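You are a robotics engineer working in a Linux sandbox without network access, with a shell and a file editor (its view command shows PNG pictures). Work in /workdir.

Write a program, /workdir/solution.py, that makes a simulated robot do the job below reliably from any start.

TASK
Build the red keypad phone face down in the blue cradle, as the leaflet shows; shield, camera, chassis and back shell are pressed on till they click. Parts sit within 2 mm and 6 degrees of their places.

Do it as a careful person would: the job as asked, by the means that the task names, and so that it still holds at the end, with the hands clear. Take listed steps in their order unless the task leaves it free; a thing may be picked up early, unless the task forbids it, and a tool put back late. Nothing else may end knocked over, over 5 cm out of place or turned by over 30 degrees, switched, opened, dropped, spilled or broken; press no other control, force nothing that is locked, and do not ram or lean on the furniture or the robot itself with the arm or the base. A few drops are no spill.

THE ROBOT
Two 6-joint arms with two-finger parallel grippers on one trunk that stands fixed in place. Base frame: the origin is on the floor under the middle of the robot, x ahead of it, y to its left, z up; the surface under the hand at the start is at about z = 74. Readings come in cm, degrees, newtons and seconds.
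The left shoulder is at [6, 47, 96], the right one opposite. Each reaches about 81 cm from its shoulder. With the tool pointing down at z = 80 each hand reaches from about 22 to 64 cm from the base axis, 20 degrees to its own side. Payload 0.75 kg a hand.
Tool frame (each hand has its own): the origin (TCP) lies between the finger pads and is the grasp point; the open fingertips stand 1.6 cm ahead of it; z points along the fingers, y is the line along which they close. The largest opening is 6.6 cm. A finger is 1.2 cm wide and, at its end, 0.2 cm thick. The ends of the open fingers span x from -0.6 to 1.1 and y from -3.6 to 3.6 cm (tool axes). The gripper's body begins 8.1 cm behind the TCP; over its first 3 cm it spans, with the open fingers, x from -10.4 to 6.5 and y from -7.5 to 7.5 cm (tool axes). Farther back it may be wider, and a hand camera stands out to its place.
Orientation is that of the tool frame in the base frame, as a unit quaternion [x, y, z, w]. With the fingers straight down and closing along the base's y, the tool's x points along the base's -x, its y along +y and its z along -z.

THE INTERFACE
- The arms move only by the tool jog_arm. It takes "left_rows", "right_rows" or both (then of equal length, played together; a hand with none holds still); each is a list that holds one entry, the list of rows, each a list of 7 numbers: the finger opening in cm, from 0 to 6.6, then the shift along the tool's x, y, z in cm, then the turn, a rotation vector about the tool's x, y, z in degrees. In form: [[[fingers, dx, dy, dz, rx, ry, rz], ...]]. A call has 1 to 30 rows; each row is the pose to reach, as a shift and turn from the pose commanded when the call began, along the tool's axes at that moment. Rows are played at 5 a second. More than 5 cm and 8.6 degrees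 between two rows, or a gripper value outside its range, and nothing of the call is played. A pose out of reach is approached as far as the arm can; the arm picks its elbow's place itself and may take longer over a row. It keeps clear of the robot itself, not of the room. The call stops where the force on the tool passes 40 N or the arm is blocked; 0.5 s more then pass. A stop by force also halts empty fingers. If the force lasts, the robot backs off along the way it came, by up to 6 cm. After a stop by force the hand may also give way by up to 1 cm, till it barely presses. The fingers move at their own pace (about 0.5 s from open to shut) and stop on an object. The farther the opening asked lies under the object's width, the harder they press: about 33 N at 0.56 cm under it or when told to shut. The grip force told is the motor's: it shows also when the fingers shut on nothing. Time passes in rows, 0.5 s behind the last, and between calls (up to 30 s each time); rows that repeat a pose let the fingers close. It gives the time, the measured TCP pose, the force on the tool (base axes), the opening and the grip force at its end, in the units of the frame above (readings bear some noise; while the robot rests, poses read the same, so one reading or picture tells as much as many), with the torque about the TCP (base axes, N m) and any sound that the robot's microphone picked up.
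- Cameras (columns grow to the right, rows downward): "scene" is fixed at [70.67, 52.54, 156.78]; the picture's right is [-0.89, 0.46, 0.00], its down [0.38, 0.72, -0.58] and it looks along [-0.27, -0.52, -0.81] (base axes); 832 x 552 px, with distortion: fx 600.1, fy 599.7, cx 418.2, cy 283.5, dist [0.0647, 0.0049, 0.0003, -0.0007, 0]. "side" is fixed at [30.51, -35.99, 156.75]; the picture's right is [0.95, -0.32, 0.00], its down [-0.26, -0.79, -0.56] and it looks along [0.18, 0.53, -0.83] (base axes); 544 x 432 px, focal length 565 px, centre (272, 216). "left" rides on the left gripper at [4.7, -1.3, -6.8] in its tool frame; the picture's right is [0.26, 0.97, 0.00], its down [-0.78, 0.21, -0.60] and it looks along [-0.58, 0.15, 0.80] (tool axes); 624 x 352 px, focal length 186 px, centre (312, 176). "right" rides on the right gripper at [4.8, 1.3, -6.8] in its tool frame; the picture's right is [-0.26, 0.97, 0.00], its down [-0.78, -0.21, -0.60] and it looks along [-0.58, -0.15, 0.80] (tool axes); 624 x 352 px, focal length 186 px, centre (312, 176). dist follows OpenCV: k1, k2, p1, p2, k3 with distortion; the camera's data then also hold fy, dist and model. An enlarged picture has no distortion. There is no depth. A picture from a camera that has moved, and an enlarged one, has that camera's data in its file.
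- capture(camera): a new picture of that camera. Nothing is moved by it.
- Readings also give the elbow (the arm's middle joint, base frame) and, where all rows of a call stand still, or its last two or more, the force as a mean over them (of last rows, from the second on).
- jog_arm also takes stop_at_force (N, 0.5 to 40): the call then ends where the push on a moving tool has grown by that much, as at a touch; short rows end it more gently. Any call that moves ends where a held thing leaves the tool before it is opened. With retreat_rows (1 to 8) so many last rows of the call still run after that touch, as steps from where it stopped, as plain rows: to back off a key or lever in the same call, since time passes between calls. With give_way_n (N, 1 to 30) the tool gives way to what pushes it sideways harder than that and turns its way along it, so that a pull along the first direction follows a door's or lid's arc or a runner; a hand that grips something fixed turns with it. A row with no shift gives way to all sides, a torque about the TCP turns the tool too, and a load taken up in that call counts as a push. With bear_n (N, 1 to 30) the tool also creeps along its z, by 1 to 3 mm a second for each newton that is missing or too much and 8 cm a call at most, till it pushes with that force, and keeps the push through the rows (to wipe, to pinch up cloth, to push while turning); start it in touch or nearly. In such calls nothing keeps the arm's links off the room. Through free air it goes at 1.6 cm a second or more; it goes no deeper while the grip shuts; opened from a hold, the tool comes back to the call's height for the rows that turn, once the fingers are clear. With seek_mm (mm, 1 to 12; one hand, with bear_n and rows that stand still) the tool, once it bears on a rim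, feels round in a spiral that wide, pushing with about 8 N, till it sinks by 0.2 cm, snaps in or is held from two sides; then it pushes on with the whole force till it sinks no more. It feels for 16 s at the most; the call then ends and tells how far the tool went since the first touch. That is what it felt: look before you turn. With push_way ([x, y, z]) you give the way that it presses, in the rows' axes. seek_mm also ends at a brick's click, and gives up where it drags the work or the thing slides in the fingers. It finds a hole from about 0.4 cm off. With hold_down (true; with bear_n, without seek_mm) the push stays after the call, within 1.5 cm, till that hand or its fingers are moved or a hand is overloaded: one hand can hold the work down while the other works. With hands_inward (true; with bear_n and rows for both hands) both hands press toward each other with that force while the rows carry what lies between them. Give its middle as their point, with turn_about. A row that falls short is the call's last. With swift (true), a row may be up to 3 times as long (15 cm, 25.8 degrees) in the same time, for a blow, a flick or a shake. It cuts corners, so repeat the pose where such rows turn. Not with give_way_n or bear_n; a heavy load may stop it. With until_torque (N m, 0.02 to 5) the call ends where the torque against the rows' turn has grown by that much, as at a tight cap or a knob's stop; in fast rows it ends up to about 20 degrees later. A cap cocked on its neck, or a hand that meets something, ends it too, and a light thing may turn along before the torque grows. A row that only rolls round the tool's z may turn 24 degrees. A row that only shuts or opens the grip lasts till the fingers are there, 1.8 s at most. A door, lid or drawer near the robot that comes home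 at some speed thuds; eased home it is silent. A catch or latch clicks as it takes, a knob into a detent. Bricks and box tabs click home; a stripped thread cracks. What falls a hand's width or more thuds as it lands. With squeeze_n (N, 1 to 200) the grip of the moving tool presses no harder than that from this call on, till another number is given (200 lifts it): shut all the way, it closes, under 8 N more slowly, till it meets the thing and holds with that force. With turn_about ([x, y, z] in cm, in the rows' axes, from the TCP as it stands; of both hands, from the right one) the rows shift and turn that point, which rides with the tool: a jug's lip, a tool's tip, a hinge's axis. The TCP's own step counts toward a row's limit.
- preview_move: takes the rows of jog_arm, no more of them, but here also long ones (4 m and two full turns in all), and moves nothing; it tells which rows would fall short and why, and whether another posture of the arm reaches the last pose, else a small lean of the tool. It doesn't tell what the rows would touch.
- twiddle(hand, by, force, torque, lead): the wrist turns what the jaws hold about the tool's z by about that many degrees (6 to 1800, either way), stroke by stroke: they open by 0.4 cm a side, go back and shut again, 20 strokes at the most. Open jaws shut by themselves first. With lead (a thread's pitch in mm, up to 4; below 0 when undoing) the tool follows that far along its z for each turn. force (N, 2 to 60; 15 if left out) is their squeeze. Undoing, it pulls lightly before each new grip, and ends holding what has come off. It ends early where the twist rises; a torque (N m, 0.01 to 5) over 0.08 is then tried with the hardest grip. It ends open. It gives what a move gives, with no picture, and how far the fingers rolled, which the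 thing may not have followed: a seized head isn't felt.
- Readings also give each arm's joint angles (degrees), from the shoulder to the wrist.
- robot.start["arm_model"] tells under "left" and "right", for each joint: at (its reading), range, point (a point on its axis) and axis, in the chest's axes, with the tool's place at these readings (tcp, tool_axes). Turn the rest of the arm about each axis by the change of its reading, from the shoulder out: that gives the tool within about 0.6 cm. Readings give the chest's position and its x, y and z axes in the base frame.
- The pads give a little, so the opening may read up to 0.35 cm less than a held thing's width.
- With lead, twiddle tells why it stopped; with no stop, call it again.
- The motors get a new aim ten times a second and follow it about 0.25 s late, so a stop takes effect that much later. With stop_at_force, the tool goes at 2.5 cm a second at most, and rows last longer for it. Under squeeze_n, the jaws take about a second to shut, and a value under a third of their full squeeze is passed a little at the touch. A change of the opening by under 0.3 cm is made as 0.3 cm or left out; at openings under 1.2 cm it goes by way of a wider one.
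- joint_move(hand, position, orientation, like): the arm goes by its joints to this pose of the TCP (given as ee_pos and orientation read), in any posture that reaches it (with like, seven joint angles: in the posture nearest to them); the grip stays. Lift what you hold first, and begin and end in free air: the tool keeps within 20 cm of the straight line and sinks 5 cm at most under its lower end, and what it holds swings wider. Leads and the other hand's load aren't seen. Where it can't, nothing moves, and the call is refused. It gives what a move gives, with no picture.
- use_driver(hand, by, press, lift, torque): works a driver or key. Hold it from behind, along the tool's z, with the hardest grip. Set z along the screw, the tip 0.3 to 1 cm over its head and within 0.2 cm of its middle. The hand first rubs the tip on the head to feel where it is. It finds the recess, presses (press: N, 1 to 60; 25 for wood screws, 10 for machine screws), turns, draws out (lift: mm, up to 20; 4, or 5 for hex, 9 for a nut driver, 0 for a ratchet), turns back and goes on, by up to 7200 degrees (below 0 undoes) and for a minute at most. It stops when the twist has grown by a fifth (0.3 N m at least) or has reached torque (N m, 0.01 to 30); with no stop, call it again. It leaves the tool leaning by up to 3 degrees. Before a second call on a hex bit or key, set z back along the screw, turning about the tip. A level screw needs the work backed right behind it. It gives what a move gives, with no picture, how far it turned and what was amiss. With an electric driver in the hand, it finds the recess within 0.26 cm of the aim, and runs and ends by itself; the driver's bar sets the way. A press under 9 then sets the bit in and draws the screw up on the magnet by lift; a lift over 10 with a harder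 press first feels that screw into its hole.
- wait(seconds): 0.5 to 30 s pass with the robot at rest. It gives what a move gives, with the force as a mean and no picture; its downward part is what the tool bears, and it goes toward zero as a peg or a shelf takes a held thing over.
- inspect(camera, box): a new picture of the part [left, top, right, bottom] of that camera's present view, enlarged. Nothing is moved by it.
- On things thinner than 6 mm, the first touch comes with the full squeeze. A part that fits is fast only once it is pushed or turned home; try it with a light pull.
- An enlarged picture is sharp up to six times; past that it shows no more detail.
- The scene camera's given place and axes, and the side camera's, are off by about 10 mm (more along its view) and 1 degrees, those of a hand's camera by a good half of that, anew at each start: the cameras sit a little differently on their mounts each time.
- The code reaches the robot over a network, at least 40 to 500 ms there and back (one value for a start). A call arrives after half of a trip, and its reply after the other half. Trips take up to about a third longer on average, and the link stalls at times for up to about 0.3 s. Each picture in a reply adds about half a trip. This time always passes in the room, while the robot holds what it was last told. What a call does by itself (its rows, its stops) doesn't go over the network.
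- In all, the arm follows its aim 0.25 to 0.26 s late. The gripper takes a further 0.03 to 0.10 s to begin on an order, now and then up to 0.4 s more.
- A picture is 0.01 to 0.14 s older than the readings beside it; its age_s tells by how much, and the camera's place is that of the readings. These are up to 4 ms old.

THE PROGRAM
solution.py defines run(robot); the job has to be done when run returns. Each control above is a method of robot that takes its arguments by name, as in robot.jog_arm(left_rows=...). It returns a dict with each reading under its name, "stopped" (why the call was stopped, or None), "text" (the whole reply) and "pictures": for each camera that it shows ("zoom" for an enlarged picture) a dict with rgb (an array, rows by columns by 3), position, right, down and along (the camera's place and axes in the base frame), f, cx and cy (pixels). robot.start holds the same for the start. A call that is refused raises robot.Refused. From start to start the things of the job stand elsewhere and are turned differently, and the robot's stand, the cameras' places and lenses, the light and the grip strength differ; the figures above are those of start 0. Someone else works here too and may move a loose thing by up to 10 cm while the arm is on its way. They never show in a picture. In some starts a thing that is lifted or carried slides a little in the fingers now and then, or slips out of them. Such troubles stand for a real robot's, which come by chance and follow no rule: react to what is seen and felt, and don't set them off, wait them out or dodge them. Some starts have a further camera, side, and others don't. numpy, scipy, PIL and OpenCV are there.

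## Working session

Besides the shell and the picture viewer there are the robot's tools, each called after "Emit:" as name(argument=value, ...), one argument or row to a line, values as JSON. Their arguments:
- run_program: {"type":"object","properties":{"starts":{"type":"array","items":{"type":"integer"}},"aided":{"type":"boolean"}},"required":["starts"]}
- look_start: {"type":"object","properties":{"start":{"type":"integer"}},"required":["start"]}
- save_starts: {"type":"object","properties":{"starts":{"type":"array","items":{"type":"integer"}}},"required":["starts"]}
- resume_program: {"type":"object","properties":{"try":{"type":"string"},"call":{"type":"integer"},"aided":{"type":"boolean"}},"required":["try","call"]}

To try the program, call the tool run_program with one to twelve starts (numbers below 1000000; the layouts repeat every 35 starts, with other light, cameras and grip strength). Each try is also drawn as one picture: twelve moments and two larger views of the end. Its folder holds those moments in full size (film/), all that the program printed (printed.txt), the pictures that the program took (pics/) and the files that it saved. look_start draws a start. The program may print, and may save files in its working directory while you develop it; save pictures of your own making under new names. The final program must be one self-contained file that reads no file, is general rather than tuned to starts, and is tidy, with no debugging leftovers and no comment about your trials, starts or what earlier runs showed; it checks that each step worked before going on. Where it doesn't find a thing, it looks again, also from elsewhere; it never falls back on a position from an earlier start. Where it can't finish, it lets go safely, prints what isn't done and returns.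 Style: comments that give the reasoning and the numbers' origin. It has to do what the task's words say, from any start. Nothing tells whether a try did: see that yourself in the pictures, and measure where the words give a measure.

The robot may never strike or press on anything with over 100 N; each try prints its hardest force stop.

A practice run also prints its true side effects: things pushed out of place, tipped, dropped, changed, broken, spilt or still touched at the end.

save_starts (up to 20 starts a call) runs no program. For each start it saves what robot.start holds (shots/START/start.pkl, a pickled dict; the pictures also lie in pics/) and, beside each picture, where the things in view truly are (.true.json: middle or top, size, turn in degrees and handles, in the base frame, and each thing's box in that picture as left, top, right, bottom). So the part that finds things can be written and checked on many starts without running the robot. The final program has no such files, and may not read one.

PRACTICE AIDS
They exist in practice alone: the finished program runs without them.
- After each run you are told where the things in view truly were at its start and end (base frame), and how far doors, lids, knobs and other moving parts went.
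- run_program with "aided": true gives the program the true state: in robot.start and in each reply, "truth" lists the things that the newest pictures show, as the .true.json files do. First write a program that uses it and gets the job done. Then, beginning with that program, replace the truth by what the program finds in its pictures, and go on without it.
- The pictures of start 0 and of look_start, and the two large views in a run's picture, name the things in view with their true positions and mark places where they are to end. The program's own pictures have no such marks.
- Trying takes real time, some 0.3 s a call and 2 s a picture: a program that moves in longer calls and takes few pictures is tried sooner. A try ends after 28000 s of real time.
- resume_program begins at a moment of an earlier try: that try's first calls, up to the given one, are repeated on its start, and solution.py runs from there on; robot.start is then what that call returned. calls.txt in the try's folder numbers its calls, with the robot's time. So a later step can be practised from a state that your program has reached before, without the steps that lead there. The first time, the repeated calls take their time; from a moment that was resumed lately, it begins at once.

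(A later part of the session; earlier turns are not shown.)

```bash
cd /workdir && cat src/e_space.py src/g_plan.py
```

```text
from a_geometry import *
from b_models import *
from c_vision import *
from d_arm import *

# ------------------------------------------------------- parts and free space


class Part(Thing):
    """A part of the phone. seat is its place in the frame of its host; it looks the same every period degrees."""

    def __init__(self, build, host, seat, period=360, clicks=False, hollow=False, body=None):
        x, y = STANDS[build.__name__][:2]
        self.name, self.pose, self.own_solids = build.__name__, shift(x, y, STAND), build()
        self.host, self.seat, self.period, self.clicks, self.hollow = host, shift(*seat), period, clicks, hollow
        self.body = body or self.own_solids[0]  # what the fingers may grip
        self.known, self.fitted, self.grip, self.spread = False, False, None, spread(np.ones(6))
        self.load([])
        self.small, self.covers = self.size[0] < 3, self.size[0] > 10

    def load(self, riders):
        """Set up the part's shape, alone or together with other parts that sit in it."""
        solids = [solid.moved(rider.seats()[self]) for rider in riders for solid in rider.solids]
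        super().__init__(self.name, self.own_solids + solids, self.pose)
        self.hull = self.corners[ConvexHull(self.corners).vertices]
        self._sample_faces()
        # Points that may touch a support. A hollow part rests on its rim alone.
        step = max(0.15, self.size[0] / 60)
        outline = cv2.convexHull(self.corners[:, :2].astype(np.float32))[:, 0]
        rim = np.vstack([np.linspace(a, b, int(length(b - a) / step) + 1, False) for a, b in zip(outline, np.roll(outline, 1, 0))])
        upper = self.solids[0].corners[:, 2].max()
        sole = self.points[(self.normals[:, 2] < -0.9) & (not self.hollow)]
        crown = self.points[self.points[:, 2] > upper - 0.01]
        self.feet = np.vstack([np.c_[rim, np.full(len(rim), z)] for z in (0, upper)] + [sole[::2], crown[::4]])

    def _sample_faces(self):
        """Evenly spread points on the outside, with paint and normal, found by rays from six sides."""
        self.step = np.sqrt(self.size[0] * self.size[1] / np.clip(25 * self.size[0] * self.size[1], 110, 300))
        found, alone = [], [Thing("", self.solids)]
        for axis in range(3):
            counts = [1 if k == axis else max(2, round(self.size[k] / self.step)) for k in range(3)]
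            grid = lattice(*[(np.arange(n) + 0.5) / n - 0.5 for n in counts]) * self.size + self.middle
            area = np.prod(self.size) / self.size[axis] / len(grid)
            for side in SIDES:
                eye = self.middle + 1000 * side * np.eye(3)[axis]
                hits = Hits(alone, pose(place=eye), grid - eye)
                good = (hits.thing == 0) & (hits.normal[:, axis] * side > 0.7)
                points = eye + hits.depth[good, None] * (grid - eye)[good]
                found.append((points, hits.normal[good], hits.paint[good], area / np.abs(hits.normal[good, axis])))
        # Small marks would fall between the points, so each gets one of its own.
        marks = [solid for solid in self.solids if solid.flat and solid.radius < min(0.6, self.size[0] / 8)]
        found += [([mark.middle], [UP], [PAINT_NAMES.index(mark.paint)], [0.02 * self.size[0] * self.size[1]]) for mark in marks]
        self.points, self.normals, self.paints, self.areas = map(np.concatenate, zip(*found))
        self.areas *= self.paints != PAINT_NAMES.index("glass")
        self.area = self.areas[self.normals[:, 2] > 0.7].sum()

    def twin(self, T, like):
        """Of the poses that look like T, the one turned least from another pose."""
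        turned = heading(inverse(T) @ like)
        return T @ spin(2, np.round(turned / self.period) * self.period if self.period else turned)

    def goal(self):
        return self.host.pose @ self.seat

    def seats(self):
        """The part's place in the frame of its host, of that one's host, and so on."""
        outer = self.host.seats() if isinstance(self.host, Part) else {}
        return {self.host: self.seat} | {host: seat @ self.seat for host, seat in outer.items()}

    def offset(self):
        return difference(self.pose, self.twin(self.goal(), self.pose))

    def seated(self, within, degrees=3.3):
        """Whether the part lies no farther from its place than this, sideways, and about as level and low as that allows.
        The pockets leave 0.5 mm all round, and a part that has caught on a wall lies at least twice as far to one side.
        The smallest parts can lie turned by more than the task allows even in their pockets, hence the second limit."""
        off, radius, rise = self.offset(), self.size[:2].max() / 2, 0.7 * (within - 0.1)
        aside = length(off[:2]) + 0.7 * radius * abs(np.radians(off[5])) - 0.02 * self.small
        level = length(off[3:5]) < 0.7 + np.degrees(rise / radius) and abs(off[2]) < 0.1 + 1.5 * rise + 0.15 / radius
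        return bool(aside < within and abs(off[5]) < degrees and level)

    def passable(self):
        """Whether the part lies within the task's 2 mm and 6 degrees, less what the measurement may be off."""
        return self.seated(0.22 if self.clicks else 0.16, 5)

    def welcome(self):
        """Whether the part's host lies in its own place, as far as is known."""
        return not isinstance(self.host, Part) or (self.host.known and self.host.seated(0.25, 5))

    def offers(self):
        """Poses, relative to the goal, in which the part may be offered to its place, and the cost of each. A round
        part may have any heading. A small one may go in with one edge first, which lets the hand lean farther."""
        if not self.period:
            return spin(2, np.arange(0, 360, 20)), np.zeros(18)
        slants = [np.eye(4)] + [spin(axis, degrees) for axis in (0, 1) for degrees in (-9, -5, 5, 9) if self.size[0] < 1.5]
        slants = np.array(slants)
        return shift(0, 0, -carry(slants, self.corners)[..., 2].min(1)) @ slants, (tilt(slants) / 4) ** 2


def kit():
    """The bench, and the parts in the order of the leaflet."""
    cradle = Thing("bench", bench())
    front = Part(housing, cradle, (0, 0, 1.4), body=block(0, 0, 12.4, 5.4, 0, 0.35, "red", 0.7))
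    # The board is too thin to be pinched off a flat top, so it is taken by its card holder.
    main = Part(board, front, (0, 0, 0.6), body=block(0.71, 0, 2.63, 1.82, 0.15, 0.44, "steel"))
    inner = Part(chassis, front, (0, 0, 0.35), clicks=True, hollow=True)
    return cradle, [
        front, Part(display, front, (2.0, 0, 0.135)), Part(keypad, front, (-2.9, 0, 0)),
        Part(earpiece, front, (5.29, 0, 0.135), 180), Part(microphone, front, (-5.58, 0, 0.135), 180), main,
        Part(shield, main, (-2.8, 0, 0.09), 180, clicks=True, hollow=True), Part(camera, main, (4.81, 0, 0.09), 90, clicks=True),
        Part(buzzer, main, (-4.7, -1.3, 0.09), 0), inner, Part(loudspeaker, inner, (-4.3, 0, 0.92), 0),
        Part(lamp, inner, (4.7, 1.6, 0.92), 0), Part(battery, inner, (0.41, 0, 0.92)),
        Part(shell, inner, (0, 0, 0.92), clicks=True, hollow=True)]


class Relief:
    """The height of things over the table, on a grid. margin widens them (or narrows them, if negative)."""

    CELL, CORNER, SHAPE = 0.05, np.array([-25.0, -42.0]), (1000, 1680)
    # Room that is not ours: the neighbouring kits, one with a tall column, and the leaflet, which leans back.
    KEEP_OUT = [block(2, 38.5, 24, 14, 0, 3, "table"), block(2, -38.5, 24, 14, 0, 5.5, "table"),
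                block(10.5, -36.8, 5, 4, 0, 19, "table"), *[block(26 + k, 0, 20, 90, 0, 2 * k + 1, "table") for k in range(9)]]

    def __init__(self, things, margin=0.0):
        self.map = np.zeros(self.SHAPE, np.float32)
        bodies = [solid.corners for solid in self.KEEP_OUT]
        bodies += [carry(thing.pose, solid.corners) for thing in things for solid in thing.solids if not solid.flat]
        for corners in sorted(bodies, key=lambda corners: corners[:, 2].max()):
            outline = np.rint(16 * (corners[:, 1::-1] - self.CORNER[::-1]) / self.CELL).astype(np.int32)
            cv2.fillConvexPoly(self.map, cv2.convexHull(outline), float(corners[:, 2].max()), shift=4)
        square = np.ones((2 * round(abs(margin) / self.CELL) + 1,) * 2, np.uint8)
        self.map = (cv2.dilate if margin > 0 else cv2.erode)(self.map, square)

    def at(self, points):
        cells = np.clip(((points[..., :2] - self.CORNER) / self.CELL + 0.5).astype(int), 0, np.array(self.SHAPE) - 1)
        return self.map[cells[..., 0], cells[..., 1]]

    def depth(self, poses, points):
        """For each pose, how far its deepest point lies below the relief; negative if all are clear of it."""
        flat = poses.reshape(-1, 4, 4)
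        batches = (carry(flat[k:k + 500], points) for k in range(0, len(flat), 500))
        return np.concatenate([(self.at(p) - p[..., 2]).max(-1) for p in batches]).reshape(poses.shape[:-2])

    def rest(self, part, poses, slack):
        """The poses let down till the part touches, how far its middle then lies within the points of touch,
        and how much these differ in height."""
        feet = carry(poses, part.feet)
        ground = self.at(feet)
        sunk = ground - feet[..., 2]
        deepest = sunk.max(-1)
        ways = spin(2, np.arange(0, 360, 30))[:, :2, 0]
        reach = (feet[..., :2] - carry(poses, part.middle)[..., None, :2]).astype(np.float32) @ ways.T.astype(np.float32)
        clear = sunk < deepest[..., None] - slack
        reach[clear] = -9
        ledge = np.where(clear, -99, ground).max(-1) - np.where(clear, 99, ground).min(-1)
        return shift(0, 0, deepest) @ poses, reach.max(-2).min(-1), ledge


def finger_points(*gaps):
    """Points round both fingers, closer toward the tips, in the tool's frame."""
    low, high = finger()[0].corners.reshape(2, 4, 3)
    rings = []
    for back in (0, 0.15, 0.35, 0.6, 0.9, 1.3, 1.8, 2.4, 3.2, 4.1):
        corners = high + (low - high) * back / (high[0, 2] - low[0, 2])
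        rings += [np.linspace(a, b, int(length(b - a) / (0.13 + 0.3 * back)) + 1, False) for a, b in zip(corners, np.roll(corners, 1, 0))]
    return np.vstack([(np.vstack(rings) + [0, gap / 2, 0]) * [1, side, 1] for gap in gaps for side in SIDES])


# The rest of the hand: the fingers' roots and rail, the holder that stands out on one side, the camera on the other,
# and the wrist. The outer sizes are those of the robot's description.
BODY_POINTS = np.vstack([lattice([-2.7, 0, 2.7], np.linspace(-7.5, 7.5, 8), [-5.5, -8.1, -11.0]),
                         lattice([-10.4, -8.2, -6.0], [-2.6, 0, 2.6], [-8.1, -11.0, -13.0]),
                         lattice([4.3, 6.5], [-2.4, 0, 2.4], [-6.0, -8.1]), lattice([-4, 4], [-4, 4], [-14, -17, -20, -23])])
from f_scene import *

# ---------------------------------------------------------------- planning
# Each choice gets a cost: about 1 for a mild drawback, infinite where it can't be done.

DOWN = spin(1, 180)  # the tool pointing down and closing along y
SPARE = 0.36  # the least opening beyond a part's width: the gripper makes no change under 0.3 cm
TIP_CORNERS = np.array([[-0.19, 0, 1.6], [0.82, 0, 1.6]])
TURN = 40  # the cost of each quarter turn that a part lacks to be upright, as each takes one more handling


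def above(T, height):
    return shift(0, 0, height) @ T


def leaning(way, pitch):
    """The tool with its closing line level, turned to a heading and with its tips swung that way."""
    return spin(2, way) @ spin(1, -np.asarray(pitch)) @ DOWN


def grip_width(part, grasps):
    return np.ptp(grasps[..., :3, 1] @ (part.hull if part.small else part.body.corners).T, axis=-1)


def is_square(part, grasps):
    """Whether the fingers close on two opposite sides of the part."""
    line = np.abs(grasps[..., :3, 1])
    return (line[..., 2] < 0.12) & ((line[..., :2].min(-1) < 0.12) | (part.period == 0))


def grasps_for(part, at, rough=False):
    """Tool poses in the part's frame that pinch it as it lies at a pose, and how poor each hold is. A proper hold is
    square to two of its sides. A rough one closes in any level direction, to get the part out of a corner."""
    pad = lattice(np.arange(-0.4, 1, 0.06), [0], np.arange(0.03, 0.6, 0.06))
    pad = pad[(pad[:, 0] > -0.19 - 0.36 * pad[:, 2]) & (pad[:, 0] < 0.82 + 0.2 * pad[:, 2])] * [1, 1, -1] + [0, 0, 1.6]
    ways = spin(2, np.arange(0, 360, 90 if part.period and not rough else 20))
    grasps, costs = [np.zeros((0, 4, 4))], [np.zeros(0)]
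    for way in pose(at[:3, :3].T) @ ways if rough else ways:
        corners, up = carry(inverse(way), part.hull if rough else part.body.corners), (at @ way)[2, :3]
        if np.ptp(corners[:, 1]) > OPEN - 0.8 or abs(up[1]) > 0.65:
            continue
        # The flat stretch of the side that a finger meets, and its outline as seen along the closing line, with up up.
        side = corners if rough else corners[corners[:, 1] > corners[:, 1].max() - 0.05]
        level = spin(1, np.degrees(np.arctan2(up[0], up[2])))
        outline = carry(inverse(level), side)
        low, high = outline.min(0), outline.max(0)
        half = max((high[0] - low[0]) / 2 - 0.3, 0.15)
        deepest = high[2] - carry(inverse(level), corners)[:, 2].min()
        bites = [bite for bite in (0.17, 0.22, 0.28, 0.35, 0.45, 0.6, 0.8, 1.1) if bite < deepest + 0.05]
        pitch, bite, along = lattice(np.arange(-44, 53, 4), bites, np.linspace(-half, half, 2 * int(half / 0.9) + 3)).T
        tools = leaning(0, pitch)
        tools[:, 2, 3] = high[2] - bite - carry(tools, TIP_CORNERS)[..., 2].min(1)
        pads = carry(tools, pad)
        low_enough = pads[..., 2] < high[2]
        tools[:, 0, 3] = (low[0] + high[0]) / 2 + along - np.sum(pads[..., 0] * low_enough, 1) / low_enough.sum(1)
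        middle = (corners.min(0) + corners.max(0)) / 2
        tools = shift(0, middle[1], 0) @ level @ tools
        pads = carry(tools, pad)[..., ::2]
        touch = np.all((pads > side.min(0)[::2]) & (pads < side.max(0)[::2]), -1)
        area = touch.sum(1) * 0.06 ** 2
        lever = np.sum((pads[..., 0] - middle[0]) * touch, 1) / np.maximum(touch.sum(1), 1)
        aside = touch @ (pad[:, 0] - TIP[0]) / np.maximum(touch.sum(1), 1)
        cost = 1.5 * np.log(0.2 / np.clip(area, 1e-3, 0.2)) + (lever / min(4, part.size[0] / 1.5)) ** 2
        cost += np.minimum((aside / 0.17) ** 2, 3 + np.abs(aside) / 0.17) + (up[1] / 0.3) ** 2
        grasps.append((way @ tools)[area > 0.03])
        costs.append(cost[area > 0.03])
    return np.concatenate(grasps), np.concatenate(costs)


def some_of(costs, count):
    """Indices of a varied choice among the possible ones, cheap ones more often."""
    order = np.argsort(costs + 1.5 * DICE.gumbel(size=len(costs)))[:count]
    return order[np.isfinite(costs[order])]


class Planner:
    """Weighs the ways to handle one part among the things that lie around it."""

    def __init__(self, scene, part):
        self.scene, self.part = scene, part
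        things = scene.things(part)
        self.tight, self.roomy, self.wide = (Relief(things, margin) for margin in (0.05, 0.25, 1.2))
        self.bare, self.graze, self.sequels = Relief([scene.bench]), -0.03, {}

    def posture(self, arm, tools, least=1.2):
        """Cost of the arm's posture and of the camera's slant; the gripper's body must be clear.
        With the arm nearly straight, fine moves scatter three times as much in height as with a bent one."""
        room = np.minimum(arm.room(tools), arm.room(above(tools, 3)))
        slant = angle(tools[..., :3, :3] @ (TIP - arm.mount[:3, 3]), -UP)
        costs = (np.maximum(10 - room, 0) / 6) ** 2 + 0.7 * np.maximum(5.5 - room, 0) ** 2
        costs = np.where((room > least) & (tilt(tools) > 126), costs + (slant / 50) ** 2 + ((180 - tilt(tools)) / 60) ** 2, np.inf)
        able = np.isfinite(costs)
        if able.any():
            clear = -self.wide.depth(tools[able], BODY_POINTS)
            costs[able] += np.where(clear > 0.3, (np.maximum(1.8 - clear, 0) / 1.2) ** 2, np.inf)
        return costs

    def overlap(self, relief, tools, widths, spare=SPARE):
        """How much too low the fingers are for closing or opening at these poses."""
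        depths, widths = np.zeros(len(tools)), np.round(widths, 1)
        for width in np.unique(widths):
            depths[widths == width] = relief.depth(tools[widths == width], finger_points(width, width + spare))
        return depths

    def handling(self, arm, places, grasps, fall, least=1.2):
        """Cost of picking the part up at poses or, where it may be let fall by so many cm, of putting it down there."""
        tools = places @ grasps
        costs = self.posture(arm, tools, least)
        able = np.isfinite(costs)
        tools, widths = tools[able], np.broadcast_to(grip_width(self.part, grasps), able.shape)[able]
        low = self.overlap(self.tight, tools, widths)
        if fall:
            costs[able] += np.where(low < fall, (np.maximum(low + 0.03, 0) / (0.36 * fall)) ** 2, np.inf)
        else:
            cramped = self.overlap(self.roomy, tools, widths) > 0
            costs[able] += np.where(low < self.graze, cramped + (np.clip(low + 0.1, 0, 0.3) / 0.08) ** 2, np.inf)
        return costs

    def seating(self, arm, grasps, least=1.2):
        """For each grasp: the cost of setting the part in its place, and the best way to offer it.
        The fingers may stop on a pocket's wall, as long as the part has reached the wall's sloping rim by then."""
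        offers, costs = self.part.offers()
        costs = costs[:, None] + self.handling(arm, self.part.goal() @ offers[:, None], grasps, 0.25, least)
        return np.where(is_square(self.part, grasps), costs.min(0), np.inf), offers[costs.argmin(0)]

    def spots(self, count):
        """Free places on the mats and the empty stands where the part would lie flat and firmly."""
        part, tries = self.part, 1500
        places = shift(DICE.uniform(-9, 11, tries), DICE.uniform(7, 26, tries) * DICE.choice(SIDES, tries), 0)
        places = places @ spin(2, DICE.uniform(-180, 180, tries))
        places, margin, _ = map(np.concatenate, zip(*(self.bare.rest(part, some, 0.03) for some in np.split(places, 10))))
        places = places[(margin > 0.2 * part.size[:2].min()) & (np.abs(places[:, 2, 3] - (MAT + STAND) / 2) < 0.36)]
        if part.small:
            # A small part may topple as it is let go, so the ground must be level all round.
            around = self.bare.at(carry(places, np.c_[circle(0, 0, 1.2 + part.size[0]), np.zeros(20)]))
            places = places[np.ptp(around, axis=1) < 0.01]
        return places[(self.wide if part.small else self.roomy).depth(places, part.hull * 1.05) < 0.03][:count]

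    def turnings(self, grasps):
        """For each of some leans of the hand and each grasp: how the part would be held over level ground,
        the quarter turns that it would still lack to be upright once let go, and the cost."""
        part, pitches = self.part, np.arange(-44, 53, 2)[:, None]
        attitudes = leaning(0, pitches) @ pose(np.swapaxes(grasps[:, :3, :3], 1, 2))
        up, slope = attitudes[..., 2, :3], tilt(attitudes)
        # It stays on its side while its middle is over that side; 7 degrees are kept in hand for the jolt.
        across = np.ptp(unit(up * [1, 1, 0] + [1e-6, 0, 0]) @ part.hull.T, axis=-1)
        reach = np.degrees(np.arctan(np.ptp(part.solids[0].corners[:, 2]) / across))
        lacking = sum(0.5 + 0.5 * np.tanh((slope + 7 - limit) / 6) for limit in (90 - reach, 90 + reach))
        askew = np.abs(slope - 90 * np.round(lacking))
        tips = np.einsum("pgi,gki->pgk", up, carry(grasps, TIP_CORNERS)).min(-1)
        fall = np.maximum((up @ part.hull.T).min(-1) - tips, 0)
        costs = TURN * lacking + (askew * max(1.5, part.size[0]) / 30) ** 2 + (fall / 0.3) ** 2 + ((pitches - 4) / 37) ** 6
        return attitudes, np.round(lacking), costs

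    def grounded(self, attitudes):
        """The part in these attitudes, with its middle over the origin and its lowest point on the ground."""
        middles, lowest = carry(attitudes, self.part.middle), carry(attitudes, self.part.hull)[..., 2].min(-1)
        return shift(-middles[..., 0], -middles[..., 1], -lowest) @ attitudes

    def onward(self, arms, places):
        """The least cost of the next handling, if the part rests at these poses with one and the same face up."""
        face = tuple(np.round(places[0, 2, :3], 1) + 0)
        if face not in self.sequels:
            grasps, holds = grasps_for(self.part, places[0])
            if face[2] < 0.9 and len(grasps):
                holds = holds + self.turnings(grasps)[2].min(0)
            self.sequels[face] = []
            for arm in arms:
                few = some_of(holds, 6000 // len(self.part.offers()[0]))
                costs = holds[few] + (self.seating(arm, grasps[few])[0] if face[2] > 0.9 else 0)
                chosen = some_of(costs, 60)
                self.sequels[face].append((arm, grasps[few][chosen], costs[chosen]))
        costs = [np.min(costs + self.handling(arm, places[:, None], grasps, 0), 1, initial=np.inf)
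                 for arm, grasps, costs in self.sequels[face]]
        return np.minimum(np.min(costs, 0), TURN * (1.75 - face[2]))

    def detour(self, arms, choices):
        """The best way to lay the part down for a fresh hold, for a part that is askew or out of one arm's reach.
        choices holds (arm, grasps, costs); the answer is (cost, arm, grasp, place)."""
        options = [(arm, grasps, costs, *self.turnings(grasps)) for arm, grasps, costs in choices]
        best = (np.inf, None, None, None)
        for attempt in range(6):
            spots = self.spots(80)
            for arm, grasps, costs, attitudes, lacking, turning in options * (len(spots) > 0):
                # Later rounds also try cheaper turns, which may be the only ones that the arm can make.
                lean, hold = np.unravel_index(some_of((costs + turning).ravel() / 3 ** (attempt // 2), 70), turning.shape)
                held = attitudes[lean, hold]
                places = spots[:, None] @ self.grounded(spin(2, -heading(held)) @ held)
                totals = costs[hold] + turning[lean, hold] + self.handling(arm, places, grasps[hold], 0.7)
                chosen, totals = totals.argmin(1), totals.min(1)
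                places, turns = places[np.arange(len(spots)), chosen], lacking[lean, hold][chosen, None]
                # The face that will come to lie on top, and the pose once the part has tipped there.
                faces = np.where(turns == 1, unit(places[:, 2, :3] * [1, 1, 0]), (1 - turns) * UP)
                normals = np.einsum("nij,nj->ni", places[:, :3, :3], faces)
                tipped = pose(turn(unit(np.cross(normals, UP)) * angle(normals, UP)[:, None]) @ places[:, :3, :3])
                rests = pose(place=spots[:, :3, 3]) @ self.grounded(tipped)
                hopeful = totals < min(best[0], totals.min() + 12)
                for face in np.unique(np.round(faces[hopeful], 1), axis=0):
                    alike = np.flatnonzero(hopeful & (length(faces - face) < 0.1))
                    sums = totals[alike] + self.onward(arms, rests[alike])
                    if sums.min() < best[0]:
                        k = alike[sums.argmin()]
                        best = (sums.min(), arm, grasps[hold[chosen[k]]], places[k])
            if attempt and best[0] < min((costs + turning).min() for _, _, costs, _, _, turning in options) + 20:
                break
        return best

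    def first_hold(self, arms, tried, bearable):
        """The arm and the grasp with which to pick the part up. tried holds those of earlier attempts;
        a direct way to the part's place is taken if its cost is bearable. For a part that lies hemmed in,
        rough holds are weighed as well, and at last those where a finger grazes something."""
        part, offers, easiest = self.part, [], np.inf
        for rough, self.graze in ((False, -0.03), (True, -0.03), (False, 0.3), (True, 0.3)):
            grasps, holds = grasps_for(part, part.pose, rough)
            choices = []
            for arm in arms:
                costs = holds + 10 * rough + self.handling(arm, part.pose, grasps, 0)
                for off in [difference(grasps, grasp) for user, grasp in tried if user is arm]:
                    costs += 4 * np.exp(-length(off[:, :3]) - length(off[:, 3:]) / 20)
                able = some_of(costs, 3000)
                if len(able):
                    choices.append((arm, grasps[able], costs[able]))
                    easiest = min(easiest, costs.min())
                if len(able) and not rough:
                    few = some_of(costs, 6000 // len(part.offers()[0]))
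                    totals = costs[few] + self.seating(arm, grasps[few])[0]
                    offers.append((totals.min(), arm, grasps[few][totals.argmin()]))
            if choices and not any(offer[0] < bearable for offer in offers):
                offers.append(self.detour(arms, choices)[:3])
            offers = [offer for offer in offers if np.isfinite(offer[0])]
            if offers and easiest < 14:
                break
        if not offers:
            raise Trouble(f"no hand can take hold of the {part.name} where it lies")
        return min(offers, key=lambda offer: offer[0])[1:]

    def push(self, arms, point):
        """The arm and the tool pose for pressing on a point with the lowest edge of the shut fingertips."""
        way, pitch = lattice(np.arange(0, 360, 10), np.arange(-40, 41, 4)).T
        edges = TIP_CORNERS.mean(0) + np.clip(pitch / 8, -1, 1)[:, None] * np.diff(TIP_CORNERS, axis=0) / 2
        tools = pose(place=point) @ leaning(way, pitch) @ pose(place=-edges)
        cramped = self.roomy.depth(tools, finger_points(0)) > -0.1
        costs = np.array([self.posture(arm, tools) + (pitch / 20) ** 2 + 5 * cramped for arm in arms])
        which, best = np.unravel_index(costs.argmin(), costs.shape)
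        if not np.isfinite(costs[which, best]):
            raise Trouble(f"no hand can press on the {self.part.name}")
        return arms[which], tools[best], edges[best]

    def viewpoint(self, arm, point, distance, whim):
        """A tool pose from which a point shows clear of the fingers, nearly from above; and its cost."""
        aim = carry(arm.mount, distance * unit([0, -0.35, 1]))
        tools = pose(place=point) @ leaning(*lattice(np.arange(0, 360, 15), np.arange(-40, 41, 10)).T) @ pose(place=-aim)
        slant = angle(tools[:, :3, :3] @ (aim - arm.mount[:3, 3]), -UP)
        clear = self.wide.depth(tools, np.vstack([BODY_POINTS, finger_points(OPEN)[::5]])) < -3
        costs = ((slant - 18) / 15) ** 2 + length(arm.joints_for(tools) - arm.joints) / 100 + whim * DICE.random(len(tools))
        costs = np.where(clear & (arm.room(tools) > 5), costs, np.inf)
        return costs.min(), tools[costs.argmin()]
```

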